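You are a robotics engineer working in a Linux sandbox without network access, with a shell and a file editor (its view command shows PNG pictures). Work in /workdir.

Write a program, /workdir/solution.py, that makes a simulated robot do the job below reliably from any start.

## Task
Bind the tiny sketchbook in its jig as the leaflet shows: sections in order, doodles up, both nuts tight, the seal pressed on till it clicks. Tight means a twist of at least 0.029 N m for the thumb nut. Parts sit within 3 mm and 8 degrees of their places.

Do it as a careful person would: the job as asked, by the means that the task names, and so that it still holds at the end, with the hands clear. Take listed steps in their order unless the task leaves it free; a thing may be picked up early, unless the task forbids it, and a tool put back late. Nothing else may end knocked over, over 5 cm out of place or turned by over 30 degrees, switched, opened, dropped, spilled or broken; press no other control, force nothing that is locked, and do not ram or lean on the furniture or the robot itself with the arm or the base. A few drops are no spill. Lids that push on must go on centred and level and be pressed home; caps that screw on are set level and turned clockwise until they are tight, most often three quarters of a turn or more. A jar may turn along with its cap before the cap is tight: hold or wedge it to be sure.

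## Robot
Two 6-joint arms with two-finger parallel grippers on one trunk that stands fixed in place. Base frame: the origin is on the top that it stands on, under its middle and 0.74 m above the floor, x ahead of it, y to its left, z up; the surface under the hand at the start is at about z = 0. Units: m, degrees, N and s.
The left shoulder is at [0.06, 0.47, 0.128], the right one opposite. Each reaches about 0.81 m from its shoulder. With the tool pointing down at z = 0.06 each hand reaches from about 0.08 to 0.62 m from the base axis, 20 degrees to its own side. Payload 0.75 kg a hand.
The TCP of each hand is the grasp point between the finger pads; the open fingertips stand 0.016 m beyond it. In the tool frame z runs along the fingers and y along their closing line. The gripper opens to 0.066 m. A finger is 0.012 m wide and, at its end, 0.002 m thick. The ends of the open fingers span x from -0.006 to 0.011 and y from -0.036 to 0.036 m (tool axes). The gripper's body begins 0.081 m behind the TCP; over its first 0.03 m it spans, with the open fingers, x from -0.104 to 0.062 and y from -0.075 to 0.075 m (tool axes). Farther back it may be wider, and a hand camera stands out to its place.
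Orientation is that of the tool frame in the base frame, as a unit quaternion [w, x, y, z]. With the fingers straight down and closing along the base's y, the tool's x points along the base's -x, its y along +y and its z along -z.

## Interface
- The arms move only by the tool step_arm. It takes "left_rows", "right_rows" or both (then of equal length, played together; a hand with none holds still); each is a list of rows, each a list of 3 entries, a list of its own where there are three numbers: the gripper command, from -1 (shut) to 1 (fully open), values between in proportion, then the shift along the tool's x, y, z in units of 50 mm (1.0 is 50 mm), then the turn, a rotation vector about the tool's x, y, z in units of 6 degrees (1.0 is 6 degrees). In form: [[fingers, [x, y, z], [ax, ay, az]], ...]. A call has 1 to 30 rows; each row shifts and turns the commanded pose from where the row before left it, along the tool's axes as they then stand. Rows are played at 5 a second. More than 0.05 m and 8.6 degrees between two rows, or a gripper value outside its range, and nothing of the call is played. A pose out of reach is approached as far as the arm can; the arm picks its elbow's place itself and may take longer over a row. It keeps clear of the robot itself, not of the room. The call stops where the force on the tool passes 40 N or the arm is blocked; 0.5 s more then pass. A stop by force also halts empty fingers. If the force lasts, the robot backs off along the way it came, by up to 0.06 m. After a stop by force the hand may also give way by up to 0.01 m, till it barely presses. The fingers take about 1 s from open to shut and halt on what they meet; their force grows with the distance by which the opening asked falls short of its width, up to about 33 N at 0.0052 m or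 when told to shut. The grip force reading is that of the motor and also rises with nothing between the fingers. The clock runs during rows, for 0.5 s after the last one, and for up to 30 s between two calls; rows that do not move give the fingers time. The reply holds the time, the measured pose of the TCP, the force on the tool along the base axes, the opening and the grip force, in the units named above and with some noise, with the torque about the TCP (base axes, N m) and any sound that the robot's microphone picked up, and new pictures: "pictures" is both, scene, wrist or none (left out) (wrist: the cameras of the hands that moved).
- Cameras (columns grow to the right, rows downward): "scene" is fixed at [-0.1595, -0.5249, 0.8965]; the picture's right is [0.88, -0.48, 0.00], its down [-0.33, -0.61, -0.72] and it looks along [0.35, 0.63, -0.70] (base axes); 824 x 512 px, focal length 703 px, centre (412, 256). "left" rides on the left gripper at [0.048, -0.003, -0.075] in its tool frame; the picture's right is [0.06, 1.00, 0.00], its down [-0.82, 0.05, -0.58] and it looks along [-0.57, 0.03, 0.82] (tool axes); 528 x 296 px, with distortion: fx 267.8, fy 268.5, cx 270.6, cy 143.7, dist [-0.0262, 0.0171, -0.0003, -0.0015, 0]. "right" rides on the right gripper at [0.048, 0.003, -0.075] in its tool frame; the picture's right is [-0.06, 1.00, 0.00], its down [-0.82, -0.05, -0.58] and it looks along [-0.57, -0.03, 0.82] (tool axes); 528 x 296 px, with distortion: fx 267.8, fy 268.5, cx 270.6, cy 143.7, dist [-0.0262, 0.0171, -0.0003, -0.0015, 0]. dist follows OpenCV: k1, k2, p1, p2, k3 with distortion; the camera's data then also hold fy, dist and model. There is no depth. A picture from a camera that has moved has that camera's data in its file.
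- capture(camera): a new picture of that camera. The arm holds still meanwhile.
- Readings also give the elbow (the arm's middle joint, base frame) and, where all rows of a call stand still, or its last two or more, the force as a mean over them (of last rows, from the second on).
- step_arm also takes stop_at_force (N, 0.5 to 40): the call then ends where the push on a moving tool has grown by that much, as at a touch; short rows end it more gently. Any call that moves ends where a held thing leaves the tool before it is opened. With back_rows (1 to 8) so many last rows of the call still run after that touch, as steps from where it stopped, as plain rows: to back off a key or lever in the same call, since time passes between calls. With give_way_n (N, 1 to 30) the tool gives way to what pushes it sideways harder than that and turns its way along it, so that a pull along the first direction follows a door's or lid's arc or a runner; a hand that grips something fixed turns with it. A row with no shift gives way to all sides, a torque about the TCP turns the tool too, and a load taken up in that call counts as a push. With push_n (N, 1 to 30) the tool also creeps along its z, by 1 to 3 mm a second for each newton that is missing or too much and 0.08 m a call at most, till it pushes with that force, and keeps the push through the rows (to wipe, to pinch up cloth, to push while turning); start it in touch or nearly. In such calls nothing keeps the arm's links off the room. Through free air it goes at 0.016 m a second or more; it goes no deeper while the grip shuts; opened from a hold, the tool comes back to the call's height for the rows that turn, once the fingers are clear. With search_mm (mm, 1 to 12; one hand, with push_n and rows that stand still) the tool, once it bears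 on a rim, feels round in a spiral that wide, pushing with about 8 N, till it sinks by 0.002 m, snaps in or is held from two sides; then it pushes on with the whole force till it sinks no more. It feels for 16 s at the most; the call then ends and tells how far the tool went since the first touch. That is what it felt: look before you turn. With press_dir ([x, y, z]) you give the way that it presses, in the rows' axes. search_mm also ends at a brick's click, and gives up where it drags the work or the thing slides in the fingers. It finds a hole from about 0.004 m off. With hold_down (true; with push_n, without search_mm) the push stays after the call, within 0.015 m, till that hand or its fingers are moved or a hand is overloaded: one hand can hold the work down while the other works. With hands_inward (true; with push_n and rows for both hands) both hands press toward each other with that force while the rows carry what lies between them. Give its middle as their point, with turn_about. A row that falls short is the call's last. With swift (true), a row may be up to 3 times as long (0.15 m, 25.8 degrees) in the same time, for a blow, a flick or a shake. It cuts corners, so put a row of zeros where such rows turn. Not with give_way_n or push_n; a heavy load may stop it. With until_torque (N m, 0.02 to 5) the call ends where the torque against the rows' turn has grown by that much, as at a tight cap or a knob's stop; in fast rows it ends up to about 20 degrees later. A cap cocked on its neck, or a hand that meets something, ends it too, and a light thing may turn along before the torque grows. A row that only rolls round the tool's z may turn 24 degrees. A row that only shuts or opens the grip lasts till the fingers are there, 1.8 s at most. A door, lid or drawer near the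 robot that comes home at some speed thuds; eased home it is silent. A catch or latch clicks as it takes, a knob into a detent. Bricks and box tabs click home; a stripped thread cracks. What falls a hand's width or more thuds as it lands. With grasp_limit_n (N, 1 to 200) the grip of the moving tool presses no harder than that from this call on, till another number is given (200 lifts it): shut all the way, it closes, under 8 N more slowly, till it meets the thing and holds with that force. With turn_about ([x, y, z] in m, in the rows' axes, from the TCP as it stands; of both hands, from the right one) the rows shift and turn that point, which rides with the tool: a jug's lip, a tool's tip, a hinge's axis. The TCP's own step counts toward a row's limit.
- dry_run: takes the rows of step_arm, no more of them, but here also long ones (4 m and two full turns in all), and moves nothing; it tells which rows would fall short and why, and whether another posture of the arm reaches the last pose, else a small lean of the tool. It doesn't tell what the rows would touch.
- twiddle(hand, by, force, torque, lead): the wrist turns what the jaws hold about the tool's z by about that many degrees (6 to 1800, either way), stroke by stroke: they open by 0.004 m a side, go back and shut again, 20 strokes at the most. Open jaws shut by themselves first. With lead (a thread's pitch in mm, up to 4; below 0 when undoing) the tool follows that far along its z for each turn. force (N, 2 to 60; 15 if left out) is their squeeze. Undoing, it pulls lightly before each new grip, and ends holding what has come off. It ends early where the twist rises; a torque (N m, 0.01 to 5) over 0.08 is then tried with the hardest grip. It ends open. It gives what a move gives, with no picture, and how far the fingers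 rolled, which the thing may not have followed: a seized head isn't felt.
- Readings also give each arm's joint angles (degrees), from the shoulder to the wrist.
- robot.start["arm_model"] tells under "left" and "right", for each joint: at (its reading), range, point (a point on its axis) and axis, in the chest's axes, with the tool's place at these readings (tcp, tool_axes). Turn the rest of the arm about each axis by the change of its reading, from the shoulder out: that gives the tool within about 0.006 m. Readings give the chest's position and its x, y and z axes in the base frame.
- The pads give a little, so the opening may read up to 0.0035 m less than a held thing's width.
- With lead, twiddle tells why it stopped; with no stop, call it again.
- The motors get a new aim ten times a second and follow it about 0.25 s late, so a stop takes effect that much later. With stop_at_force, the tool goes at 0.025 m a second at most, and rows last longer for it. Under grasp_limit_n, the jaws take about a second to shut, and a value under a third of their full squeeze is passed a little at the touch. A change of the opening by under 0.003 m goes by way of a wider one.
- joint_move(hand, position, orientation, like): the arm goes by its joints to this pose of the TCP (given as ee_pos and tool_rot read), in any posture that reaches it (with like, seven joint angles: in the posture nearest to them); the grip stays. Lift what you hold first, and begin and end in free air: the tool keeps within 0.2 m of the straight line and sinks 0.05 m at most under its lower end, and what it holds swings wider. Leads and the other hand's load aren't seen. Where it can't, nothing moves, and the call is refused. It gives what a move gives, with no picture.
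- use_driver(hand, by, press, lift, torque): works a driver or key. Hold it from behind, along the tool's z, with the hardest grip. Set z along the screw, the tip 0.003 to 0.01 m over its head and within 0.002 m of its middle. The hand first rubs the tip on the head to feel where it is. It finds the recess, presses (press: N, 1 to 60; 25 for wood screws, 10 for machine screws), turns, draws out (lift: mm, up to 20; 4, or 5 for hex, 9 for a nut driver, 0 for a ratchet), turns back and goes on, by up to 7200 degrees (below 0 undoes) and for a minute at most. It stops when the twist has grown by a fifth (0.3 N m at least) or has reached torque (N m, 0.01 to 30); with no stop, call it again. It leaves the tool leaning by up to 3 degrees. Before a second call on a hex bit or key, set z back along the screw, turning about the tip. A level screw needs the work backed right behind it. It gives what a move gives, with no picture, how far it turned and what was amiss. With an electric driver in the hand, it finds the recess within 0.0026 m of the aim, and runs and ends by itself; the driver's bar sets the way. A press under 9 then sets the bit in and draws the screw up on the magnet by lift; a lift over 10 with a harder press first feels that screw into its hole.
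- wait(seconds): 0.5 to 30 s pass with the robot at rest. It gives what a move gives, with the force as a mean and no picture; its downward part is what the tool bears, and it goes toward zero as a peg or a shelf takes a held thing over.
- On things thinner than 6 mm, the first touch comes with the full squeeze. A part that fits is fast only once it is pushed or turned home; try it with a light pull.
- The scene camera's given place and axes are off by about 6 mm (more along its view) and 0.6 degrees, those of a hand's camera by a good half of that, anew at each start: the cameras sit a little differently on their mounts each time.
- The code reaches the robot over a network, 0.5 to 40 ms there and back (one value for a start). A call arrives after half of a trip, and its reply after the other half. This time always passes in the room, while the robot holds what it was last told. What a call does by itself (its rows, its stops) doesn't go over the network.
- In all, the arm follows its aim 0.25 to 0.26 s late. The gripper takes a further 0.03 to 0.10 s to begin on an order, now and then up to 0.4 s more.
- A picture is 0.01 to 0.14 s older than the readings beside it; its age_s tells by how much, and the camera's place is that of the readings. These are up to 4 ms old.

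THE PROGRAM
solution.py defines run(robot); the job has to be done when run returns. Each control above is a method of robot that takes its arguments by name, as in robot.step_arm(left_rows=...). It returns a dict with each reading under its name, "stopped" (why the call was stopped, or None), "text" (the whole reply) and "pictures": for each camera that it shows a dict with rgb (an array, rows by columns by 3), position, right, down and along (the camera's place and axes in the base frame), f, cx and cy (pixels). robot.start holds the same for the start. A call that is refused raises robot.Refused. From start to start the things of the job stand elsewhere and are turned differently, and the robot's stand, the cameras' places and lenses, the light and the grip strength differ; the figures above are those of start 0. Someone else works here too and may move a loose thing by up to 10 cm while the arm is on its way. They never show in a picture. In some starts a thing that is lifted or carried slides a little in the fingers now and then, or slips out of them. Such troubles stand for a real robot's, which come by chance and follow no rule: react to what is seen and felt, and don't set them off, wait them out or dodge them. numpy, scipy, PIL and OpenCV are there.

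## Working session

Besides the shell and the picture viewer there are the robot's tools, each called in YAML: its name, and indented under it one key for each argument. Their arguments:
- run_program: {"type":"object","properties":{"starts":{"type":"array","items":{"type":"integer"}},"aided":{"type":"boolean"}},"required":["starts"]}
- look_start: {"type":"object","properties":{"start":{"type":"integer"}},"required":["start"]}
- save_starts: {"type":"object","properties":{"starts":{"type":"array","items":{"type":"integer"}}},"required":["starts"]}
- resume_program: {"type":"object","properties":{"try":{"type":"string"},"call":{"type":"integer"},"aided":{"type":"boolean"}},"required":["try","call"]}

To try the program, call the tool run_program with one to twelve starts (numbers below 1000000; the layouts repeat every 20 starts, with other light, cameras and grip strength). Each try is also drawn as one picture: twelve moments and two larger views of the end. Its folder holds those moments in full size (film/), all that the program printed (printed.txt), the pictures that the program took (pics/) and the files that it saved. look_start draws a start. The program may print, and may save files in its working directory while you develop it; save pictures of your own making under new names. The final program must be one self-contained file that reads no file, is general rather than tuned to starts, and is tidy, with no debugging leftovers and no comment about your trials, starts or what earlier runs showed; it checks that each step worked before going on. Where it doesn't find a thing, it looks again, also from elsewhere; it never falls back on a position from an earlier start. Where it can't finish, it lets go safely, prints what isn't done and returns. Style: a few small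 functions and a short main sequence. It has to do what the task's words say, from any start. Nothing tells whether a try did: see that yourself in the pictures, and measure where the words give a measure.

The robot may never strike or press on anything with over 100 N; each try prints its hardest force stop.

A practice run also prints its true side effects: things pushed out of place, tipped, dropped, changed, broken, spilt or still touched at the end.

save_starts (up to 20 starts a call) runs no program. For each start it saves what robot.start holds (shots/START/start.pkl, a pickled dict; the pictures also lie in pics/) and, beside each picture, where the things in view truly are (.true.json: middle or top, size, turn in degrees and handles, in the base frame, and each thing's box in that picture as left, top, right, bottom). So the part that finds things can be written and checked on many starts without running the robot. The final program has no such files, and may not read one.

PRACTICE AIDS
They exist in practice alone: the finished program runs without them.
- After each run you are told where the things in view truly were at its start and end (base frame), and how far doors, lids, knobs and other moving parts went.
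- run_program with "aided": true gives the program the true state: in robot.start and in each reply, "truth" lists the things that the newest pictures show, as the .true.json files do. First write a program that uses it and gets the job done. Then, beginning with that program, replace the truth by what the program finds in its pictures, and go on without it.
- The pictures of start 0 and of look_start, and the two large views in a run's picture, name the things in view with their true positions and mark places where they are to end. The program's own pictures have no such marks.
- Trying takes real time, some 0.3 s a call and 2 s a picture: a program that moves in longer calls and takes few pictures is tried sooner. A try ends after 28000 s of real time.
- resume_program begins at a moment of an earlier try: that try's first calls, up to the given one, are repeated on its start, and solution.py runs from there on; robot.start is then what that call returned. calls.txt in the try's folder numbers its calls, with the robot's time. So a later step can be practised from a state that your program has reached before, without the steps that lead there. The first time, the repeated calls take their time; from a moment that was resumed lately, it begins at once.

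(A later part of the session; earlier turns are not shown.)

```bash
cd /workdir/dev; cat src/g_bench.py src/h_job.py
```

```text
# ---------------------------------------------------------------- finding and fetching

HANDOVER = np.array([0.14, 0.05, 0])
PEDESTAL = 15 * MM


def survey_pose(x, y):
    """A pose for looking at the table ahead of a place. Near the trunk, the hand leans rather than coming closer."""
    return upright((max(x, 0.16), y, 0.2), np.pi / 2) @ pose(turn=((15 + 250 * max(0, 0.16 - x)) * DEG, 0, 0))


def at_height(T, z):
    return upright((T[0, 3], T[1, 3], z), yaw_of(T))


def finger_points(span, opening):
    """Points of the room that the fingers sweep through between two widths, in the hand's frame."""
    return np.array([[side * x, y, z] for z in np.arange(0, 41, 5) * MM for side in (1, -1)
                     for x in np.linspace(span / 2 - MM, opening / 2 + 2 * MM + 0.43 * z, 5)
                     for y in np.linspace(-MM - 0.34 * z, 9 * MM + 0.21 * z, 5)])


def crossing(eyes, points):
    """The point nearest to the rays from these eyes through these points."""
    rays = [(point - eye) / np.linalg.norm(point - eye) for eye, point in zip(eyes, points)]
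    across = [np.eye(3) - np.outer(ray, ray) for ray in rays]
    return np.linalg.solve(sum(across), sum(A @ eye for A, eye in zip(across, eyes)))


class Bench:
    """Both arms, the jig with the book in it, and what is known about where the parts lie."""

    def __init__(self, robot):
        self.left, self.right = Arm(robot, "left"), Arm(robot, "right")
        self.jig = self.book = None   # the book's frame is that of the back cover
        self.stud = None              # the tip of the stud on the front cover
        self.stack = []               # the parts that lie on the jig's bed, from the lowest up
        self.areas, self.surveys = [], 0
        self.hint = None              # where the wanted part was last
        self.nuts = 0                 # how many are tight
        self.failed = []              # poses of a hand in which it got nothing

    @property
    def level(self):
        return sum(part.height for part in self.stack)

    @property
    def seats(self):
        """Where the posts come out of the stack."""
        return [self.book @ shift(x, POST_Y, self.level) for x in (POST_X, -POST_X)]

    def on_post(self, T):
        return STRIP in self.stack and any(apart(T, seat) < 12 * MM for seat in self.seats)

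    def over_jig(self, points, margin=0):
        return np.all(np.abs(apply(inverse(self.jig), points)[..., :2]) < np.array([55, 70]) * MM + margin, -1)

    def blocked(self, points):
        """Whether one of these points lies in the jig, its corner guides or the stack."""
        x, y, z = apply(inverse(self.jig), points).T / MM
        guides = (np.abs(np.abs(x) - 24) < 7) & (np.abs(np.abs(y) - 21) < 7) & (z < 40.5)
        stack = (np.abs(x) < 24) & (np.abs(y) < 21) & (z < (JIG_BED + self.level) / MM - 1)
        posts = (np.hypot(np.abs(x) - 16, y - 17) < 4) & (z < 62) & (self.level > 0)
        return np.any(guides | stack | posts | self.over_jig(points, 2 * MM) & (z < JIG_TOP / MM - 2.5))

    def route(self, arm, goal):
        """Up, across and down to a pose, no higher than the way needs."""
        height = 0.08
        if self.jig is not None and arm.reaches(goal):
            way = [arm.forward(q)[0][:3, 3] for q in np.linspace(arm.angles + arm.offsets, arm.backward(goal), 16)]
            height = 0.08 if np.any(self.over_jig(way, 25 * MM)) else 0.05
        legs = [at_height(T, height) for T in (arm.hand, goal) if T[2, 3] < height - 10 * MM]
        return [leg for leg in legs if arm.reaches(leg)] + [goal]

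    def make_room(self, arm, goal):
        """Takes the other hand away from where this one is to go."""
        other, side = (self.right, -1) if arm is self.left else (self.left, 1)
        if side * (other.hand[1, 3] - goal[1, 3]) < 0.26 and apart(other.hand, goal) < 0.34:
            away = [upright((0.28, goal[1, 3] + side * 0.29, 0.11), yaw) for yaw in (yaw_of(other.hand), np.pi / 2)]
            other.move(*self.route(other, away[0] if other.reaches(away[0]) else away[1]))

    def travel(self, arm, goal):
        self.make_room(arm, goal)
        arm.move(*self.route(arm, goal))

    def is_clear(self, arm, goal):
        """Whether a hand can take up a pose, with a little to spare toward its arm's base and the trunk."""
        ways = [(place - apply(goal, (0, 0, 0.1))) * (1, 1, 0) for place in (arm.pivots[0], np.zeros(3))]
        spares = [way * 10 * MM / np.linalg.norm(way) for way, far in zip(ways, (0.21, 0.15)) if np.linalg.norm(way) < far]
        if spares and arm.reaches(goal):
            self.make_room(arm, goal)
        return arm.reaches(goal) and all(arm.gets_to(pose(spare) @ goal) for spare in spares)

    def look_from(self, arm, goal):
        """Takes a picture from a pose, or from higher up where the open fingers have no room."""
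        while self.jig is not None and self.blocked(apply(shift(z=-4 * MM) @ goal, finger_points(0, OPEN))):
            goal = shift(z=5 * MM) @ goal
        arm.opening = OPEN
        self.travel(arm, goal)
        arm.resync()
        return arm.look()

    def find_jig(self):
        for y in (0.16, 0.08, 0.24, 0.32, 0.0):
            jig = sight_jig(self.look_from(self.left, survey_pose(0.22, y)), edges=JIG_PLATE)
            if jig is not None:
                return at_height(jig, 0)
        raise Trouble("the jig is not to be seen")

    def calibrate(self):
        """Looks at the jig from several sides, to learn its place, the arms' errors and the table's colour."""
        jig, sightings = self.find_jig(), []
        eyes = {self.left: apply(jig, [(-0.02, -0.07, 0.18), (-0.09, 0, 0.2), (-0.07, 0.1, 0.17), (0.06, 0.04, 0.21),
                                       (0, 0.075, 0.17)]),
                self.right: [(0.36, -0.1, 0.28), (0.28, -0.06, 0.22), (0.15, 0, 0.24), (0.2, -0.06, 0.31)]}
        for arm in eyes:
            tints = []
            for goal in filter(arm.reaches, [gaze(arm, eye, jig[:3, 3] + (0, 0, JIG_TOP)) for eye in eyes[arm]]):
                view = self.look_from(arm, goal)
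                seen = sight_jig(view, jig)
                if seen is not None:
                    sightings.append((arm, arm.angles, inverse(view.camera) @ seen))
                    around = rectangle(0.15, 0.17, 0, 5 * MM)[:, :3]
                    tints.append(view.tints_at(seen, around)[view.seen(view.pixels(apply(seen, around)))])
            if len(tints) < 2:
                raise Trouble(f"the {arm.side} camera does not find the jig")
            arm.table = np.median(np.vstack(tints), 0)
        self.jig = calibrate(list(eyes), sightings, jig)
        self.book = self.stud = self.jig @ shift(z=JIG_BED)

    def follow_jig(self):
        """Looks whether the jig has been moved, and with it the book."""
        stand = gaze(self.left, apply(self.jig, (0, 0.075, 0.17)), apply(self.jig, (0, 0, JIG_TOP)))
        seen = sight_jig(self.look_from(self.left, stand), self.jig, JIG_RIM)
        moved = (self.find_jig() if seen is None else at_height(seen, 0)) @ inverse(self.jig)
        if np.abs(apply(moved @ self.jig, JIG_RIM[:, :3]) - apply(self.jig, JIG_RIM[:, :3])).max() > 2.5 * MM:
            self.jig, self.book, self.stud = moved @ self.jig, moved @ self.book, moved @ self.stud

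    def scan(self, arm, x, y):
        """Takes a picture from high up. Gives the areas in it to be searched: the table, the jig and the stack."""
        view = self.look_from(arm, survey_pose(x, y))
        middle = view.on_plane([view.centre], 0.013)[0]
        on_jig = [(view, apply(self.jig, (0, 0, z)), radius) for z, radius in ((JIG_TOP, 0.09), (JIG_BED + self.level, 0.04))]
        return [(view, middle, 0.2)] + on_jig * bool(self.over_jig(middle, 0.08))

    def survey(self):
        """Takes new pictures of the whole table, each time from somewhat different places."""
        x, dy = [(0.2, 0), (0.17, 0.065), (0.26, -0.03)][self.surveys % 3]
        self.surveys += 1
        stands = [(self.right, x + 0.03, y) for y in (-0.06, -0.2)] + [(self.left, 0.08, 0.06)]
        stands += [(self.left, x, y) for y in (0.09, 0.23, 0.37, 0.51)]
        self.areas = [area for arm, x, y in stands for area in self.scan(arm, x, y + dy)]

    def look_around(self, T):
        x, y = np.clip(T[:2, 3] - (0.06, 0), (0.08, -0.3), (0.3, 0.55))
        arm, y = (self.left, max(y, 0.05)) if y > 0 else (self.right, min(y, -0.05))
        self.areas[:0] = self.scan(arm, max(x, 0.2) if abs(y) > 0.27 else x, y)

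    def places(self, part):
        """Where a part may lie: where it was last, where it shows well, where it shows faintly; then all anew."""
        hint, self.hint = self.hint, None
        if hint is not None:
            yield hint
            self.look_around(hint)
        for attempt in range(3):
            if attempt or not self.areas:
                self.survey()
            tried, faint = [], []
            is_new = lambda T: (T[0, 3] < self.jig[0, 3] + 0.2 and not self.on_post(T)
                                and all(apart(T, S) > 0.015 for S in tried))
            for area in list(self.areas):
                for T, score in spot(part, *area):
                    if score > 0.7 and is_new(T):
                        tried.append(T)
                        yield T
                    elif score > 0.2:
                        faint.append((T, score))
            for T, _ in sorted(faint, key=lambda fit: -fit[1]):
                if is_new(T) and len(tried) < 3 + attempt:
                    tried.append(T)
                    yield T

    def choose(self, part, T):
        """An arm that can take the part, and its grip. The left arm does the binding, so it comes first."""
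        def rank(option):
            arm, grip = option
            grasp = T @ grip.pose
            failures = sum(np.all(np.abs(vector(inverse(S) @ grasp)) < spread(6, 6, 10, 20)) for S in self.failed)
            awkward = abs(wrap(yaw_of(grasp) - (0 if arm is self.left else np.pi))) * (not isinstance(part, Page))
            order = 0 if arm is self.left and grip.final else 1 if arm is self.right else 2
            return failures, order, grip.leans, grip.final == part.round, awkward

        grips = [grip for grip in part.grips() if not (part.round and grip.final and T[2, 3] > 0)]
        for arm, grip in sorted([(arm, grip) for arm in (self.left, self.right) for grip in grips], key=rank):
            grasp = T @ grip.pose
            if (tilt_of(grasp) < 40 * DEG and not self.blocked(apply(grasp, finger_points(grip.span, grip.opening)))
                    and self.is_clear(arm, grasp) and self.is_clear(arm, grasp @ shift(y=3 * MM, z=40 * MM))):
                return arm, grip
        return None, None

    @contextmanager
    def trying(self, grasp, T):
        """Keeps in mind where the part is and which grasp failed, should there be trouble."""
        try:
            yield
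        except Trouble:
            self.failed.append(grasp)
            self.hint = T
            raise

    def sight(self, arm, part, T, stand):
        """Looks from close by for a part that should be about there. Gives its pose, or None."""
        lowest, highest = (JIG_TOP, 0.06) if self.over_jig(T[:3, 3]) else (0, PEDESTAL)
        middle, eyes, tops = np.r_[T[:2, 3], np.clip(T[2, 3], lowest, highest)], [], []
        for aside in (20 * MM, -10 * MM) if part.round else (0,):
            beside = stand @ shift(x=aside)
            view = self.look_from(arm, beside if aside and self.is_clear(arm, beside) else stand)
            fits = spot(part, view, middle, 0.02 if eyes else 0.05, None if part.round else T)
            fits = [T for T, score in fits if score > 0.35 and not self.on_post(T)]
            if not fits:
                return None
            middle = fits[0][:3, 3]
            eyes.append(view.camera[:3, 3])
            tops.append(apply(fits[0], (0, 0, part.height)))
        if part.round:
            top = crossing(eyes, tops)
            if top[2] < part.height + 3.5 * MM:
                top = np.r_[view.on_plane(view.pixels(top), part.height)[0, :2], part.height]
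            return shift(*(top - (0, 0, part.height)))
        return fits[0]

    def locate(self, part):
        """Brings an open hand over the part. Gives the arm, its grip and the part's pose."""
        for T in self.places(part):
            arm, grip = self.choose(part, T)
            for _ in range(3):
                if arm is None:
                    break
                aim, looker = T @ grip.pose, arm
                with self.trying(aim, T):
                    T = self.sight(arm, part, T, aim @ shift(y=3 * MM, z=35 * MM))
                arm, grip = (None, None) if T is None else self.choose(part, T)
                if arm is looker and np.all(np.abs(vector(inverse(aim) @ T @ grip.pose)) < spread(10, 15, 12, 15)):
                    return arm, grip, T
        raise Lost(f"the {part.name} is not to be found")

    def pick(self, arm, part, grip, T):
        """Takes the part at this pose. How high a round part sits in the fingers is felt from the table."""
        grasp = T @ grip.pose
        arm.fingers(grip.opening)
        if apart(arm.hand, grasp) > 0.06:
            self.travel(arm, grasp @ shift(z=35 * MM))
        if part.round and grip.final:
            arm.move(grasp @ shift(z=20 * MM), at_height(grasp, -3 * MM), speed=0.2, learn=False)
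            grasp = shift(z=arm.hand[2, 3]) @ grasp
            arm.move(grasp, speed=0.2, learn=False)
        else:
            arm.lower(grasp)
        if grip.span < 20 * MM:
            arm.settle(grasp, within=0.7 * MM)
        arm.fingers(0, grasp_limit_n=10)
        if abs(arm.width - grip.span + 0.5 * MM) > 2.5 * MM:
            raise Trouble("the fingers closed on something else or on nothing")
        arm.held, arm.span = shift(0, *(inverse(arm.hand) @ grasp)[1:3, 3]) @ inverse(grip.pose), arm.width
        if part.round and not grip.leans:
            arm.held = pose(arm.held[:3, 3])
        for view, _, _ in self.areas:
            view.hide(view.pixels(apply(T, circle(0, 0, part.height / 2, max(part.depth / 2, 10 * MM), 8)[:, :3])))

    def let_go(self, arm, rise=25 * MM):
        arm.release(min(OPEN, arm.width + 12 * MM))
        arm.move(shift(z=rise) @ arm.hand, speed=0.4, learn=False)

    def relay(self, arm):
        """Sets the held part down on the table, where the left arm can take it the way it needs to."""
        goals = [upright(HANDOVER, yaw * DEG) @ inverse(arm.held) for yaw in (0, 45, -45, 90, -90, 135, -135, 180)]
        goal = next((T for T in goals if arm.reaches(shift(z=50 * MM) @ T) and self.is_clear(arm, T)), goals[0])
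        self.travel(arm, shift(z=25 * MM) @ goal)
        arm.move(shift(z=max(0, -0.5 * MM - goal[2, 3])) @ goal, speed=0.25, learn=False)
        self.hint = at_height(arm.hand @ arm.held, 0)
        self.let_go(arm)

    def fetch(self, part):
        """Gets the part into the left hand."""
        for _ in range(4):
            arm, grip, T = self.locate(part)
            with self.trying(T @ grip.pose, T):
                self.pick(arm, part, grip, T)
            arm.move(shift(z=20 * MM) @ T @ grip.pose, speed=0.4, learn=False)
            if arm is self.left and grip.final:
                return
            self.relay(arm)
        raise Trouble(f"the {part.name} could not be taken the right way")

    def unload(self, arm):
        """Sets down what a hand holds and lifts it clear. Tells whether the part had slipped out."""
        if arm.held is not None:
            arm.play([arm.aim] * 5)
            if abs(arm.width - arm.span) > 1.5 * MM:
                arm.held = None
                return True
            arm.move(shift(z=12 * MM) @ arm.hand, speed=0.2, learn=False)
            self.relay(arm)
        elif arm.hand[2, 3] < 0.07:
            self.let_go(arm)
        return False

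    def recover(self):
        """Empties the hands after a step that failed, and looks where a part that slipped out has got to."""
        for arm in (self.left, self.right):
            if self.unload(arm):
                self.look_around(arm.hand)

    def withdraw(self):
        for arm in (self.left, self.right):
            try:
                self.unload(arm)
                goals = [at_height(arm.hand, z) for z in (0.1, 0.14) if z > arm.hand[2, 3]]
                for goal in filter(arm.reaches, goals):
                    arm.move(goal, speed=0.5)
            except (Trouble, arm.robot.Refused) as trouble:
                print(f"While clearing away: {trouble}")
# ---------------------------------------------------------------- binding

FREE_RUN = 1900 * DEG  # a nut turns at least this far down its post before it meets the strip
FREE_TWIST = 0.07      # N m that the joints' friction may feign; this is well over what makes a nut tight
SLIP_TWIST = 0.15      # N m under which a nut slips in the fingers


def measure(bench, part):
    """Looks how the part sits in the left hand."""
    arm = bench.left
    view, T = arm.look(), arm.hand @ arm.held
    if part.round:
        T, score = best_fit(view, part, T @ np.array(part.variants), spread(3, 0.1, 0.1, 0.01) * [0.1, 1, 1, 1, 1, 1])
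    else:
        T, score = best_fit(view, part, [T @ pose(turn=(x * DEG, 0, 0)) for x in (0, 8, 16, -8)], spread(3, 1.5, 4, 3))
    if score < (0.2 if part.round else 0.35):
        raise Trouble(f"the {part.name} has shifted in the fingers")
    arm.held = inverse(arm.hand) @ T


def enter(bench, part, goal, depth):
    """Lines the held part up just over a pose, then dips it with the shoulder, which moves it least aside."""
    arm = bench.left
    bench.travel(arm, shift(z=10 * MM) @ goal @ inverse(arm.held))
    measure(bench, part)
    angles = arm.backward(goal @ inverse(arm.held))
    up = np.eye(6)[1] / arm.forward(angles)[1][2, 1]
    over = arm.forward(angles + 2.5 * MM * up)[0]
    arm.move(over, speed=0.2)
    arm.settle(over, apply(arm.held, (0, part.hole_y, 0)))
    arm.move(arm.forward(arm.angles + arm.offsets - (2.5 * MM + depth) * up)[0], speed=0.06, learn=False)


def inspect(bench):
    """Looks at the book from over the posts."""
    return bench.look_from(bench.left, bench.book @ shift(y=6 * MM, z=POST_TOP + 10 * MM))


def verify(bench, view, part, goal, allowed):
    """Makes sure that a part lies where it should. Gives its pose."""
    leans = [pose(turn=(x * DEG, y * DEG, 0)) for x, y in ((0, 0), (5, 0), (-5, 0), (0, 5), (0, -5))]
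    T, score = best_fit(view, part, goal @ np.array(leans), spread(3, 1.5, 3, 3))
    if score < 0.4 or np.any(np.abs(vector(inverse(goal) @ T)) > allowed):
        bench.hint = T
        raise Trouble(f"the {part.name} does not lie in its place")
    return T


def find_stud(bench, view):
    """Takes note of where the tip of the front cover's stud is."""
    tip = bench.book @ shift(0, STUD_Y, bench.level - STRIP.height - FRONT.height + STUD_TOP)
    fits = [view.fit(circle(0, 0, 0, 1.3 * MM, 16), tip @ shift(x * MM, y * MM), spread(2, 0.01, 0.01, 0.01), (3, 2, 1.5),
                     view.tints[..., 2]) for x in (-1, 0, 1) for y in (-1.5, 0, 1.5)]
    bench.stud = max(fits + [(tip, 0.2)], key=lambda fit: fit[1])[0]


def follow_posts(bench, view):
    """Takes note of where the posts stand. They hardly show against the strip, but that fits them closely."""
    if STRIP in bench.stack:
        for nut in bench.seats[:bench.nuts]:
            view.hide(view.pixels(apply(nut, np.vstack([circle(0, 0, z, 7 * MM, 12)[:, :3] for z in (0, 12 * MM)]))))
        strip = bench.book @ shift(0, POST_Y, bench.level - STRIP.height)
        starts = [strip @ shift(y=y * MM) for y in (0, -2, 2)]
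        T, score = best_fit(view, STRIP, starts, spread(2, 0.1, 0.1, 2))
        if score > 0.4:
            bench.book = at_height(T @ shift(y=-POST_Y), JIG_BED)
        find_stud(bench, view)
    else:
        T, score = view.fit(BACK.marks(view.eye(bench.book)), bench.book, spread(2, 0.1, 0.1, 2), (3, 2, 1.5))
        if score > 0.7:
            bench.book = bench.book @ nudge(0.5 * vector(inverse(bench.book) @ T))


def lay_cover(bench, part):
    """Lays the back cover between the jig's guides, spine first."""
    bed = bench.jig @ shift(y=0.5 * MM, z=JIG_BED)
    enter(bench, part, bed @ pose((0, 0, 5 * MM), (-3 * DEG, 0, 0)), 5 * MM)
    bench.let_go(bench.left, 22 * MM)
    view = inspect(bench)
    T = verify(bench, view, part, bed, spread(2, 2.5, 3, 2.5))
    bench.book = best_fit(view, part, [at_height(T, JIG_BED)], spread(2, 0.1, 0.1, 2))[0]
    bench.stack.append(part)
    follow_posts(bench, view)


def thread(bench, part):
    """Puts a part over both posts and lays it on the stack."""
    arm, on = bench.left, bench.book @ shift(y=POST_Y - part.hole_y)
    if arm.held[0, 0] < 0:
        on = on @ upright((0, 0, 0), np.pi)
    for _ in range(3):
        enter(bench, part, on @ shift(z=POST_TOP), 6 * MM)
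        measure(bench, part)
        if apply(inverse(bench.book) @ arm.hand @ arm.held, (0, part.hole_y, 0))[2] < POST_TOP - 2 * MM:
            break
    else:
        raise Trouble(f"the {part.name} misses the posts")
    arm.move(on @ shift(z=bench.level + max(0, arm.held[2, 3]) + 0.7 * MM) @ inverse(arm.held), speed=0.1, learn=False)
    bench.let_go(arm, POST_TOP - bench.level)
    view = inspect(bench)
    verify(bench, view, part, on @ shift(z=bench.level), spread(2.5, 3.5, 6, 5))
    bench.stack.append(part)
    follow_posts(bench, view)


def dip(bench, part, tip, depth):
    """Lowers a round part over the tip of a pin. Where it only bears on the tip, it is tried a little aside."""
    arm = bench.left
    arm.clicked = False
    for x, y in ((0, 0), (0, 0.9), (0, -0.9), (0.9, 0), (-0.9, 0)):
        enter(bench, part, tip @ shift(x * MM, y * MM), depth)
        if arm.clicked or (inverse(tip) @ arm.hand @ arm.held)[2, 3] < -1.5 * MM:
            return
    raise Trouble(f"the {part.name} does not go on")


def take_nut(arm, seat):
    """Opens, rolls back as far as the wrist goes and takes the nut anew, with the hand's axis on the post."""
    stand = lambda z=0: upright(apply(seat, (0, 0, (3.2 + z) * MM)), yaw_of(arm.hand))
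    arm.release(20 * MM)
    if apart(arm.hand, seat) > 2 * MM:
        arm.move(shift(z=12 * MM) @ arm.hand, stand(12), speed=0.2, learn=False)
    if apart(arm.hand, seat) > 2 * MM or arm.hand[2, 3] > seat[2, 3] + 8 * MM or tilt_of(arm.hand) > 1.5 * DEG:
        arm.move(stand(), speed=0.2, learn=False)
    arm.resync()
    arm.roll(arm.roll_left() - 2 * ROLL, 23 * DEG, arm.slack(arm.angles))
    arm.settle(stand(), within=0.5 * MM)
    if apart(arm.hand, seat) < 2 * MM:
        arm.fingers(0, grasp_limit_n=28)


def has_nut(arm, seat):
    return 9.7 * MM < arm.width < 14 * MM and apart(arm.hand, seat) < 3 * MM


def tighten(arm, seat):
    """Runs the nut down stroke by stroke, then turns in short steps till the twist beyond friction has added up."""
    turned, excess = 0, 0
    for _ in range(16):
        with suppress(Trouble):
            take_nut(arm, seat)
        hold, path = arm.leaning(), []
        while has_nut(arm, seat) and arm.roll_left() > 20 * DEG:
            step = (110 if turned < FREE_RUN else 20) * DEG
            slipped = arm.roll(step, 16 * DEG, hold) or not has_nut(arm, seat)
            if turned > FREE_RUN:
                excess = max(0, excess + (SLIP_TWIST if slipped else arm.twist) - FREE_TWIST)
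            if excess > SLIP_TWIST:
                return
            if slipped:
                break
            turned, hold, path = turned + step, arm.aim, path + [arm.hand[:2, 3]]
        if len(path) > 2 and turned < FREE_RUN:
            seat = upright((*np.mean(path, 0), seat[2, 3]))
    raise Lost("a nut does not get tight") if turned else Trouble("the nut has come off its post")


def screw(bench, part):
    """Starts a nut on a free post and turns it tight."""
    arm, seat = bench.left, bench.seats[bench.nuts]
    dip(bench, part, at_height(seat, JIG_BED + POST_TOP), 4.5 * MM)
    arm.roll(min(arm.roll_left(), 180 * DEG), 15 * DEG, arm.leaning())
    tighten(arm, seat)
    bench.nuts += 1
    with suppress(Trouble):
        bench.let_go(arm, 15 * MM)
        follow_posts(bench, inspect(bench))


def press(bench, part):
    """Sets the seal on the stud and presses it till it clicks."""
    arm = bench.left
    dip(bench, part, bench.stud, 3.5 * MM)
    arm.fingers(0, grasp_limit_n=25)
    for force in (3, 6, 12):
        arm.push(force)
        if arm.clicked:
            break
    else:
        raise Trouble("the seal does not click")
    bench.let_go(arm, 20 * MM)
    verify(bench, inspect(bench), part, bench.stud @ shift(z=FRONT.height - STUD_TOP), spread(2, 3, 10, 180))


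def install(bench, part, put):
    """Fetches a part and puts it in, and tries again if that fails."""
    for attempt in range(8):
        try:
            if attempt:
                bench.recover()
            if attempt > 1:
                bench.follow_jig()
            bench.fetch(part)
            return put(bench, part)
        except (Trouble, bench.left.robot.Refused) as trouble:
            print(f"{part.name}: {trouble}")
    raise Lost(f"the {part.name} could not be put in")


def run(robot):
    bench = Bench(robot)
    steps = [(BACK, lay_cover), *[(part, thread) for part in (*PAGES, FRONT, STRIP)], (NUT, screw), (NUT, screw), (SEAL, press)]
    try:
        bench.calibrate()
        while steps:
            install(bench, *steps[0])
            steps.pop(0)
    except (Trouble, Lost, robot.Refused) as reason:
        print(f"Stopped, since {reason}. Not bound in: {', '.join(part.name for part, _ in steps)}.")
    bench.withdraw()
```

```bash
cd /workdir/dev; cat src/a_geom.py src/b_shapes.py src/c_view.py src/e_calib.py
```

```text
"""Binds the tiny sketchbook in its jig.

The left arm assembles; the right arm passes it what lies beyond its reach. Poses are 4 x 4 matrices in the base
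frame. The frame of a part sits in the middle of its underside, with z up and y toward the spine. The frame of a hand
sits between the fingertips, with z up the fingers, x along their closing line and y toward the camera.
"""
from contextlib import contextmanager, suppress

import cv2
import numpy as np
from scipy.optimize import least_squares
from scipy.spatial.transform import Rotation

MM, DEG = 1e-3, np.pi / 180


class Trouble(Exception):
    """A step did not work, but may be tried again."""


class Lost(Exception):
    """The job cannot be finished."""


# ---------------------------------------------------------------- poses

def pose(place=(0, 0, 0), turn=(0, 0, 0)):
    T = np.eye(4)
    T[:3, :3], T[:3, 3] = cv2.Rodrigues(np.array(turn, float))[0], place
    return T


def shift(x=0, y=0, z=0):
    return pose((x, y, z))


def upright(place, yaw=0):
    return pose(place, (0, 0, yaw))


def inverse(T):
    return np.linalg.inv(T)


def apply(T, points):
    return np.asarray(points) @ T[:3, :3].T + T[:3, 3]


def vector(T):
    """The place and the rotation vector of a pose."""
    return np.r_[T[:3, 3], Rotation.from_matrix(T[:3, :3]).as_rotvec()]


def nudge(x):
    return pose(x[:3], x[3:])


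def yaw_of(T):
    return np.arctan2(T[1, 0] - T[0, 1], T[0, 0] + T[1, 1])


def tilt_of(T):
    return np.arccos(np.clip(T[2, 2], -1, 1))


def levelled(T):
    return upright(T[:3, 3], yaw_of(T))


def apart(A, B):
    """The distance between two poses along the table."""
    return np.linalg.norm(A[:2, 3] - B[:2, 3])


def wrap(angle):
    return (angle + np.pi) % (2 * np.pi) - np.pi


# ---------------------------------------------------------------- shapes
# Edges are rows of a point and a direction; seen from outside, the thing lies to the left of that direction.

def line(a, b, count):
    a, b = np.array(a, float), np.array(b, float)
    along = (np.arange(count)[:, None] + 0.5) / count
    return np.c_[a + (b - a) * along, np.tile((b - a) / np.linalg.norm(b - a), (count, 1))]


def circle(x, y, z, radius, count, hole=False):
    angle = 2 * np.pi * np.arange(count) / count
    c, s, sign = np.cos(angle), np.sin(angle), -1 if hole else 1
    return np.c_[x + radius * c, y + radius * s, z + 0 * c, -sign * s, sign * c, 0 * c]


def rectangle(width, depth, z, pitch, y=0, corner=1 * MM):
    w, d = width / 2, depth / 2
    sides = [((corner - w, -d), (w - corner, -d)), ((w, corner - d), (w, d - corner)),
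             ((w - corner, d), (corner - w, d)), ((-w, d - corner), (-w, corner - d))]
    return np.vstack([line((a[0], a[1] + y, z), (b[0], b[1] + y, z), max(2, int(np.hypot(*np.subtract(b, a)) / pitch)))
                      for a, b in sides])


def finger_edges(width):
    """The outlines of both fingers in the hand's frame: inner edge, tip, outer edge."""
    edges = []
    for side in (1, -1):
        corners = [[side * (width / 2 + 2.76 * MM), -11 * MM, 30 * MM], [side * width / 2, -0.9 * MM, 0],
                   [side * width / 2, 9.1 * MM, 0], [side * (width / 2 + 2 * MM), 9.1 * MM, 0],
                   [side * (width / 2 + 14.8 * MM), 15.3 * MM, 30 * MM]]
        for i, count in ((0, 14), (1, 8), (3, 14)):
            edges.append(line(corners[i], corners[i + 1], count) * [1, 1, 1, -side, -side, -side])
    return np.vstack(edges)


JIG_TOP, JIG_BED = 22 * MM, 36 * MM
BAR_Y = 42.4 * MM
JIG_RIM = rectangle(110 * MM, 140.2 * MM, JIG_TOP, 5 * MM, corner=5 * MM)
JIG_PLATE = np.vstack([rectangle(50.7 * MM, 6.2 * MM, JIG_TOP + 0.6 * MM, 2 * MM, BAR_Y), JIG_RIM])
JIG_EDGES = np.vstack([JIG_PLATE, rectangle(44.9 * MM, 39.1 * MM, JIG_BED - 1.5 * MM, 2.5 * MM, corner=3 * MM)])


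# ---------------------------------------------------------------- pictures

def spread(side, height, tilt, yaw):
    """How far a pose may be off, in mm and degrees."""
    return np.array([side * MM, side * MM, height * MM, tilt * DEG, tilt * DEG, yaw * DEG])


def chroma(rgb):
    """Red over green, blue over green, and brightness, all as logarithms."""
    r, g, b = np.moveaxis(np.log(np.maximum(rgb, 0) + 3), -1, 0)
    return np.stack([r - g, b - g, (r + g + b) / 3], -1)


class View:
    """A picture of a hand's camera, and where that camera was."""

    def __init__(self, picture, camera, table=0):
        self.rgb, self.camera = picture["rgb"].astype(np.float32), camera
        self.focal = np.array([picture["f"], picture.get("fy", picture["f"])])
        self.centre = np.array([picture["cx"], picture["cy"]]) - 0.5
        self.distortion = np.array(picture.get("dist", np.zeros(5)))
        self.tints = (chroma(cv2.GaussianBlur(self.rgb, (0, 0), 0.7)) - table).astype(np.float32)
        self.free = np.ones(self.rgb.shape[:2], np.float32)

    def pixels(self, points):
        P = apply(inverse(self.camera), points)
        x, y = np.moveaxis(np.clip(P[..., :2] / np.maximum(P[..., 2:], 1e-3), -2, 2), -1, 0)
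        k1, k2, p1, p2, k3 = self.distortion
        r = x * x + y * y
        gain = 1 + r * (k1 + r * (k2 + r * k3))
        bent = [x * gain + 2 * p1 * x * y + p2 * (r + 2 * x * x), y * gain + p1 * (r + 2 * y * y) + 2 * p2 * x * y]
        return np.stack(bent, -1) * self.focal + self.centre

    def on_plane(self, pixels, height):
        """Where the rays of these pixels meet a level plane."""
        flat = ((np.asarray(pixels, float) - self.centre) / self.focal).reshape(-1, 1, 2)
        flat = cv2.undistortPoints(flat, np.eye(3), self.distortion).reshape(-1, 2)
        rays, eye = np.c_[flat, np.ones(len(flat))] @ self.camera[:3, :3].T, self.camera[:3, 3]
        return eye + rays * (height - eye[2]) / np.minimum(rays[:, 2:], -0.05)

    def eye(self, T):
        """The camera's place in the frame of a pose."""
        return apply(inverse(T), self.camera[:3, 3])

    def scale(self, T):
        """Pixels per millimetre at a pose."""
        return self.focal[0] * MM / np.linalg.norm(self.eye(T))

    @staticmethod
    def sample(image, pixels):
        return cv2.remap(image, pixels.astype(np.float32), None, cv2.INTER_CUBIC)

    def hide(self, pixels):
        """Marks the convex hull of these pixels as not to be looked at."""
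        hidden = np.zeros(self.free.shape, np.uint8)
        cv2.fillConvexPoly(hidden, cv2.convexHull(pixels.round().astype(np.int32)), 1)
        self.free[cv2.dilate(hidden, np.ones((7, 7))) > 0] = 0

    def seen(self, pixels):
        inside = np.all((pixels > 3) & (pixels < np.array(self.free.shape[::-1]) - 4), axis=-1)
        return inside & (self.sample(self.free, pixels[None])[0] > 0.5)

    def tints_at(self, T, points):
        return self.sample(self.tints, self.pixels(apply(T, points))[None])[0]

    def search(self, T, edges, reach, mask=None):
        """Looks across each edge for the nearest strong step: of colour, or out of the mask if one is given."""
        points = apply(T, edges[:, :3])
        at = self.pixels(points)
        along = self.pixels(points + 0.1 * MM * edges[:, 3:] @ T[:3, :3].T) - at
        along /= np.linalg.norm(along, axis=1, keepdims=True) + 1e-9
        out = along[:, ::-1] * [-1, 1]
        offsets = np.arange(-reach - 1, reach + 1.1, 0.5)
        grid = at[:, None] + offsets[:, None] * out[:, None]
        profile = sum(self.sample(self.rgb if mask is None else mask, grid + k * along[:, None]) for k in (-1, 0, 1))
        step = (profile[:, :-2] - profile[:, 2:]) / 3
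        step = np.linalg.norm(step, axis=2) if mask is None else 50 * step
        best = np.argmax((step * np.exp(-0.5 * (offsets[1:-1] / reach) ** 2))[:, 1:-1], axis=1) + 1
        a, b, c = (step[np.arange(len(best)), best + k] for k in (-1, 0, 1))
        offset = offsets[best + 1] + 0.5 * np.clip(0.5 * (a - c) / np.minimum(a - 2 * b + c, -1e-6), -1, 1)
        least = 2 if mask is not None else 2 + 0.012 * np.linalg.norm(profile.mean(1), axis=1) / 3
        return at + offset[:, None] * out, out, (b > least) & (b >= np.maximum(a, c)) & self.seen(at)

    def fit(self, edges, T, doubt, reaches, mask=None, prior=None):
        """Moves a pose till its edges lie on those in the picture. Gives it and a score from 0 to 1."""
        prior = T if prior is None else prior
        for reach in reaches:
            found, out, ok = self.search(T, edges, reach, mask)
            for _ in range(4):
                inside = inverse(self.camera) @ T
                P = apply(inside, edges[:, :3])
                miss = np.sum((self.pixels(apply(T, edges[:, :3])) - found) * out, axis=1)
                slope = np.c_[out, -np.sum(out * P[:, :2], axis=1) / P[:, 2]] * self.focal[0] / P[:, 2:] @ inside[:3, :3]
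                J = np.c_[slope, np.cross(edges[:, :3], slope)]
                weight = ok / (1 + (4 * miss / reach) ** 2) / (0.5 * reach) ** 2
                pull = J.T @ (weight * miss) + vector(inverse(prior) @ T) / doubt ** 2
                T = T @ nudge(-np.linalg.solve(J.T * weight @ J + np.diag(doubt ** -2), pull))
        hits, seen = (np.array([part.mean() for part in np.array_split(flags, 8)])
                      for flags in (ok & (np.abs(miss) < 0.8), self.seen(found)))
        return T, np.exp(np.mean(np.log((hits + 0.05 + 0.1 * (1 - seen)) / (seen + 0.05 + 0.3 * (1 - seen)))))


# ---------------------------------------------------------------- calibration on the jig

def gaze(arm, eye, target):
    """The pose of the hand that puts its camera at eye, with target just beyond the fingertips in the picture."""
    way = np.subtract(target, eye)
    pitch = np.arctan2(np.hypot(*way[:2]), -way[2]) - 28 * DEG
    return upright(eye, np.arctan2(way[1], way[0]) + np.pi / 2) @ pose(turn=(-pitch, 0, 0)) @ pose(-arm.mount[:3, 3])


def blobs(view, mask, height):
    """The patches of a mask as rectangles on a level plane: middle, yaw of the long side, length, width."""
    for contour in cv2.findContours(mask.astype(np.uint8), cv2.RETR_EXTERNAL, cv2.CHAIN_APPROX_NONE)[0]:
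        if len(contour) >= 12:
            middle, size, angle = cv2.minAreaRect((view.on_plane(contour[:, 0], height)[:, :2] / MM).astype(np.float32))
            yield np.array(middle) * MM, (angle + 90 * (size[1] > size[0])) * DEG, max(size) * MM, min(size) * MM


def sight_jig(view, expected=None, edges=JIG_EDGES):
    """The jig's pose, looked for about the expected one or else from its red bar, or None."""
    if expected is None:
        r, g, b = np.moveaxis(cv2.GaussianBlur(view.rgb, (0, 0), 0.6) + 4, 2, 0)
        bars = blobs(view, (r > 1.7 * g) & (b > 0.58 * g) & (r > 1.7 * b), JIG_TOP)
        guesses = [upright((*middle, 0), yaw + way) @ shift(y=-BAR_Y) for middle, yaw, length, width in bars
                   for way in (0, np.pi) if 35 * MM < length < 70 * MM and width < 12 * MM]
    else:
        guesses = [expected @ shift(x * MM, y * MM) for x in range(-27, 28, 9) for y in range(-27, 28, 9)]
    fits = [view.fit(edges, T, spread(10, 10, 3, 4), (8, 6, 4, 3, 2, 1.5)) for T in guesses]
    return max(fits + [(None, 0.6)], key=lambda fit: fit[1])[0]


def calibrate(arms, sightings, jig):
    """Fits the joints' offsets and the cameras' mounts to sightings of the jig. Gives the jig's pose."""
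    doubt = np.r_[np.tile(np.r_[[1.5 * DEG] * 6, spread(0.3, 0.3, 0.3, 0.3)], 2), 0.1, 0.1, 0.1]
    placed = lambda x: upright((jig[0, 3] + x[24], jig[1, 3] + x[25], 0), yaw_of(jig) + x[26])

    def misses(x):
        errors, own = [x / doubt], dict(zip(arms, x[:24].reshape(2, 2, 6)))
        for arm, angles, seen in sightings:
            T = inverse(placed(x)) @ arm.forward(angles + own[arm][0])[0] @ nudge(own[arm][1]) @ arm.mount @ seen
            errors.append(vector(T) / spread(0.4, 0.5, 0.2, 0.15) * (0.18 / np.linalg.norm(seen[:3, 3])) ** 2)
        return np.concatenate(errors)

    x = least_squares(misses, np.zeros(27), x_scale=doubt, max_nfev=4).x
    x = least_squares(misses, x, x_scale=doubt, loss="soft_l1", f_scale=2, max_nfev=8).x
    for arm, (offsets, mount) in zip(arms, x[:24].reshape(2, 2, 6)):
        arm.offsets, arm.mount = offsets, nudge(mount) @ arm.mount
    return placed(x)
```

```bash
cd /workdir/dev; cat src/d_arm.py
```

```text
# ---------------------------------------------------------------- arms

JOINTS = [0, 1, 3, 4, 5, 6]
TOOL_TO_HAND = np.array([[0, 1, 0, 0], [1, 0, 0, 0], [0, 0, -1, 16 * MM], [0, 0, 0, 1]])
OPEN, ROLL = 66 * MM, 165 * DEG
FRICTION = np.array([0.16, 0.66, 0.48, 0.16, 0.28, 0.24]) * DEG  # how far each joint trails its command


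class Arm:
    def __init__(self, robot, side):
        self.robot, self.side = robot, side
        model, chest = robot.start["arm_model"][side], np.array(robot.start["chest position"])
        self.zero, self.limits = np.radians(model["at"])[JOINTS], np.radians(model["range"])[JOINTS]
        self.pivots, self.axes = np.array(model["point"])[JOINTS] + chest, np.array(model["axis"])[JOINTS]
        self.axes /= np.linalg.norm(self.axes, axis=1, keepdims=True)
        self.home = pose(model["tcp"] + chest, Rotation.from_matrix(np.transpose(model["tool_axes"])).as_rotvec())
        self.offsets = np.zeros(6)                           # true joint angles less those read
        self.sag = np.array([[0, -0.75, -0.4, 0, 0, -0.1], [0, -0.37, 0, 0, 0, 0]]) * DEG  # and its growth with reach
        self.nudges = np.tile(1.4 * FRICTION, (2, 1))        # the pulses that just start a joint, down and up
        self.table = np.zeros(3)                             # the chroma of the table in this arm's camera
        self.opening, self.held, self.span, self.clicked = OPEN, None, 0, False
        self.read(robot.start)
        picture = robot.start["pictures"][side]
        axes = Rotation.from_matrix(np.transpose([picture["right"], picture["down"], picture["along"]]))
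        self.mount = inverse(self.hand) @ pose(picture["position"], axes.as_rotvec())
        self.mount_by_fingers(picture)
        self.aim, self.synced = self.slack(self.angles), False
        self.resync()

    def forward(self, angles):
        """The hand's pose at these joint angles, and its Jacobian."""
        T, axes, pivots = np.eye(4), [], []
        for axis, pivot, angle in zip(self.axes, self.pivots, angles - self.zero):
            axes.append(T[:3, :3] @ axis)
            pivots.append(apply(T, pivot))
            T = T @ pose(pivot, axis * angle) @ pose(-pivot)
        T = T @ self.home @ TOOL_TO_HAND
        return T, np.c_[np.cross(axes, T[:3, 3] - pivots), axes].T

    def backward(self, goal, angles=None):
        """The joint angles for a pose of the hand, or None where it has none."""
        if angles is None:
            bearing = np.arctan2(*(goal[:3, 3] - self.pivots[0])[1::-1])
            sign = np.sign(self.axes[0, 2])
            angles = np.array([sign * bearing, 0.2, 1.8, 0, 1.1, sign * wrap(bearing - yaw_of(goal) + np.pi / 2)])
        for _ in range(40):
            T, J = self.forward(angles)
            miss = np.r_[goal[:3, 3] - T[:3, 3], vector(goal @ inverse(T))[3:]]
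            if np.abs(miss).max() < 1e-6:
                return np.r_[angles[:5], wrap(angles[5])]
            step = np.linalg.lstsq(J, miss, rcond=None)[0]
            angles = angles + step * min(1, 0.3 / np.abs(step).max())
        return None

    def reaches(self, *goals):
        margin = np.array([5, 5, 18, 60, 5, 5]) * DEG
        angles = [self.backward(goal) for goal in goals]
        return all(q is not None and np.all((q > self.limits[:, 0] + margin) & (q < self.limits[:, 1] - margin))
                   for q in angles)

    def read(self, reply):
        w, x, y, z = reply[self.side + "_tool_rot"]
        tool = pose(reply[self.side + "_ee_pos"], Rotation.from_quat([x, y, z, w]).as_rotvec())
        self.angles = self.backward(tool @ TOOL_TO_HAND, np.radians(reply[self.side + "_joint angles"])[JOINTS])
        self.width, self.reply = reply[self.side + "_grip_width"], reply
        self.clicked |= any(sound in str(reply.get("heard")) for sound in ("snap", "click"))

    @property
    def hand(self):
        return self.forward(self.angles + self.offsets)[0]

    @property
    def twist(self):
        """The torque against a clockwise roll."""
        return self.reply[self.side + "_wrist_torque"][2]

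    def load(self, angles):
        return np.array([1, (np.linalg.norm((self.forward(angles)[0][:3, 3] - self.pivots[0])[:2]) - 0.35) / 0.1])

    def slack(self, angles):
        """The command that just holds the joints at these angles."""
        return angles + self.load(angles) @ self.sag

    def leaning(self):
        """The command that holds the arm where it is and lets it follow what it holds downward."""
        down = -np.sign(self.forward(self.angles)[1][2, 1]) * np.eye(6)[1]
        return self.slack(self.angles) + FRICTION * down

    def resync(self):
        """Gives the arm an absolute command where it stands, since rows only tell how the command changes."""
        aim = self.slack(self.angles)
        tool = self.forward(aim)[0] @ inverse(TOOL_TO_HAND)
        turn = np.roll(Rotation.from_matrix(tool[:3, :3]).as_quat(), 1)
        with suppress(self.robot.Refused):
            self.read(self.robot.joint_move(hand=self.side, position=tool[:3, 3].tolist(), orientation=turn.tolist(),
                                            like=self.reply[self.side + "_joint angles"]))
            self.aim, self.synced = aim, True

    def row(self, step):
        return [2 * self.opening / OPEN - 1, (step[:3] / 0.05).tolist(), (step[3:] / (6 * DEG)).tolist()]

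    def rows(self, commands):
        tools = [self.forward(q)[0] @ inverse(TOOL_TO_HAND) for q in [self.aim, *commands]]
        return [self.row(vector(inverse(a) @ b)) for a, b in zip(tools, tools[1:])]

    def gets_to(self, goal):
        """Asks the robot whether the arm can go to a pose from here."""
        end = self.backward(goal)
        rows = None if end is None else self.rows(np.linspace(self.aim, end - self.offsets, 13)[1:])
        return end is not None and "fall short" not in self.robot.dry_run(**{self.side + "_rows": rows})["text"]

    def send(self, rows, aim, **options):
        """Plays rows that end at this command. Tells why they were cut short, which leaves the command unknown."""
        self.read(self.robot.step_arm(**{self.side + "_rows": rows}, **options))
        stopped = self.reply["stopped"] or next((key for key in self.reply if "out of reach" in key), "")
        self.aim, self.synced = (self.angles, False) if stopped else (aim, self.synced)
        return stopped

    def play(self, commands, **options):
        for first in range(0, len(commands), 30):
            some = commands[first:first + 30]
            stopped = self.send(self.rows(some), some[-1], **options)
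            if stopped:
                raise Trouble(f"the {self.side} arm was {stopped}")

    def roll_left(self):
        """How far the hand can still roll clockwise."""
        return self.angles[5] + ROLL

    def roll(self, angle, pace, hold, **options):
        """Takes up a command, then rolls the hand clockwise by the last joint alone."""
        count = int(abs(angle) / pace) + 1
        aim = self.backward(self.forward(hold)[0] @ upright((0, 0, 0), -angle), hold - np.eye(6)[5] * angle)
        return self.send(self.rows([hold]) + [self.row(np.eye(6)[5] * angle / count)] * count, aim, **options)

    def push(self, force, **options):
        """Presses along the fingers."""
        self.send([self.row(np.zeros(6))] * 8, self.aim, push_n=force, **options)
        self.aim, self.synced = self.angles, False

    def move(self, *goals, speed=1.0, learn=True, **options):
        """Goes through these poses, each joint led by its friction, and leaves the joints slack at the last one."""
        commands, start = [], self.angles
        for goal in goals:
            if not self.reaches(goal):
                raise Trouble(f"the {self.side} arm does not reach {goal[:3, 3].round(3)}")
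            end = self.backward(goal) - self.offsets
            travel = end - start
            length = max(np.abs(travel).max() / (5 * DEG), *(
                np.linalg.norm(part) / most for q in (start, end)
                for part, most in zip(np.split(self.forward(q)[1] @ travel, 2), (35 * MM, 6.5 * DEG))))
            count = int(length / speed) + 2
            pace = np.minimum(1, np.minimum(np.arange(count), np.arange(count)[::-1]) / 2 + 0.5)
            lead = FRICTION * np.tanh(travel / (0.1 * DEG))
            commands += [self.slack(start + travel * done) + lead for done in np.cumsum(pace) / pace.sum()]
            start = end
        self.play(commands + [commands[-1], self.slack(end)], **options)
        if not self.synced and self.hand[2, 3] > 25 * MM:
            self.resync()
        elif learn:
            self.sag += np.outer(self.load(end) * (0.2, 0.06), (end - self.angles) * (np.abs(travel) > 1 * DEG))

    def lower(self, goal):
        """Goes down to a pose. Where friction holds the hand short of it, it aims lower by as much."""
        self.move(goal @ shift(z=20 * MM), goal, speed=0.3, learn=False)
        short = self.hand[2, 3] - goal[2, 3]
        if short > 1.5 * MM:
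            self.move(shift(z=-short) @ goal, speed=0.3, learn=False)

    def settle(self, goal, point=(0, 0, 0), within=0.4 * MM):
        """Taps the joints with short pulses till a point of the hand is where the goal puts it."""
        tapped, wrist = [0, 1, 2, 5], self.aim[3:5]
        for _ in range(16):
            hand, J = self.forward(self.angles + self.offsets)
            miss, twist = apply(goal, point) - apply(hand, point), wrap(yaw_of(goal) - yaw_of(hand))
            if np.hypot(*miss[:2]) < within and abs(miss[2]) < 2 * within and abs(twist) < within / (30 * MM):
                return
            J = np.vstack([J[:3] + np.cross(J[3:].T, hand[:3, :3] @ point).T, 20 * MM * J[5]])[:, tapped]
            step = np.zeros(6)
            step[tapped] = np.linalg.solve(J, np.r_[miss, 20 * MM * twist])
            step[tapped] *= np.abs(step[tapped]) * np.linalg.norm(J, axis=0) > 0.45 * within
            way, before, hold = np.sign(step), self.angles, self.slack(self.angles + step)
            which, hold[3:5] = ((way > 0).astype(int), np.arange(6)), wrist
            self.play([hold + way * self.nudges[which], hold])
            short = np.abs(step) - (self.angles - before) * way
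            change = np.where(short > 0.8 * np.abs(step), 0.15, np.clip(0.6 * short / FRICTION, -0.3, 0.15))
            self.nudges[which] += np.abs(way) * change * FRICTION
            self.nudges = np.clip(self.nudges, 0.7 * FRICTION, 3 * FRICTION)

    def fingers(self, opening, **options):
        self.opening = opening
        self.play([self.aim], **options)

    def release(self, opening):
        """Stops bearing on things, then opens the fingers."""
        self.play([self.slack(self.angles)])
        self.held = None
        self.fingers(opening)

    def mount_by_fingers(self, picture):
        """Corrects the camera's place on the hand from where the fingers show."""
        view = View(picture, self.mount)
        dark = -np.log(view.rgb.mean(axis=2) + 25)
        hand, _ = view.fit(finger_edges(self.width), np.eye(4), spread(20, 20, 0.4, 0.4), (25, 16, 10, 6, 3, 2), dark)
        self.mount = inverse(hand) @ self.mount

    def look(self):
        self.play([self.aim], pictures="wrist")
        hand = self.hand
        view = View(self.reply["pictures"][self.side], hand @ self.mount, self.table)
        for finger in np.split(finger_edges(self.width), 2):
            outline = view.pixels(apply(hand, finger[:, :3]))
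            ends, roots = outline[[0, -1]], outline[[13, -14]]
            view.hide(np.vstack([outline, ends + 8 * (ends - roots)]))
        return view
```

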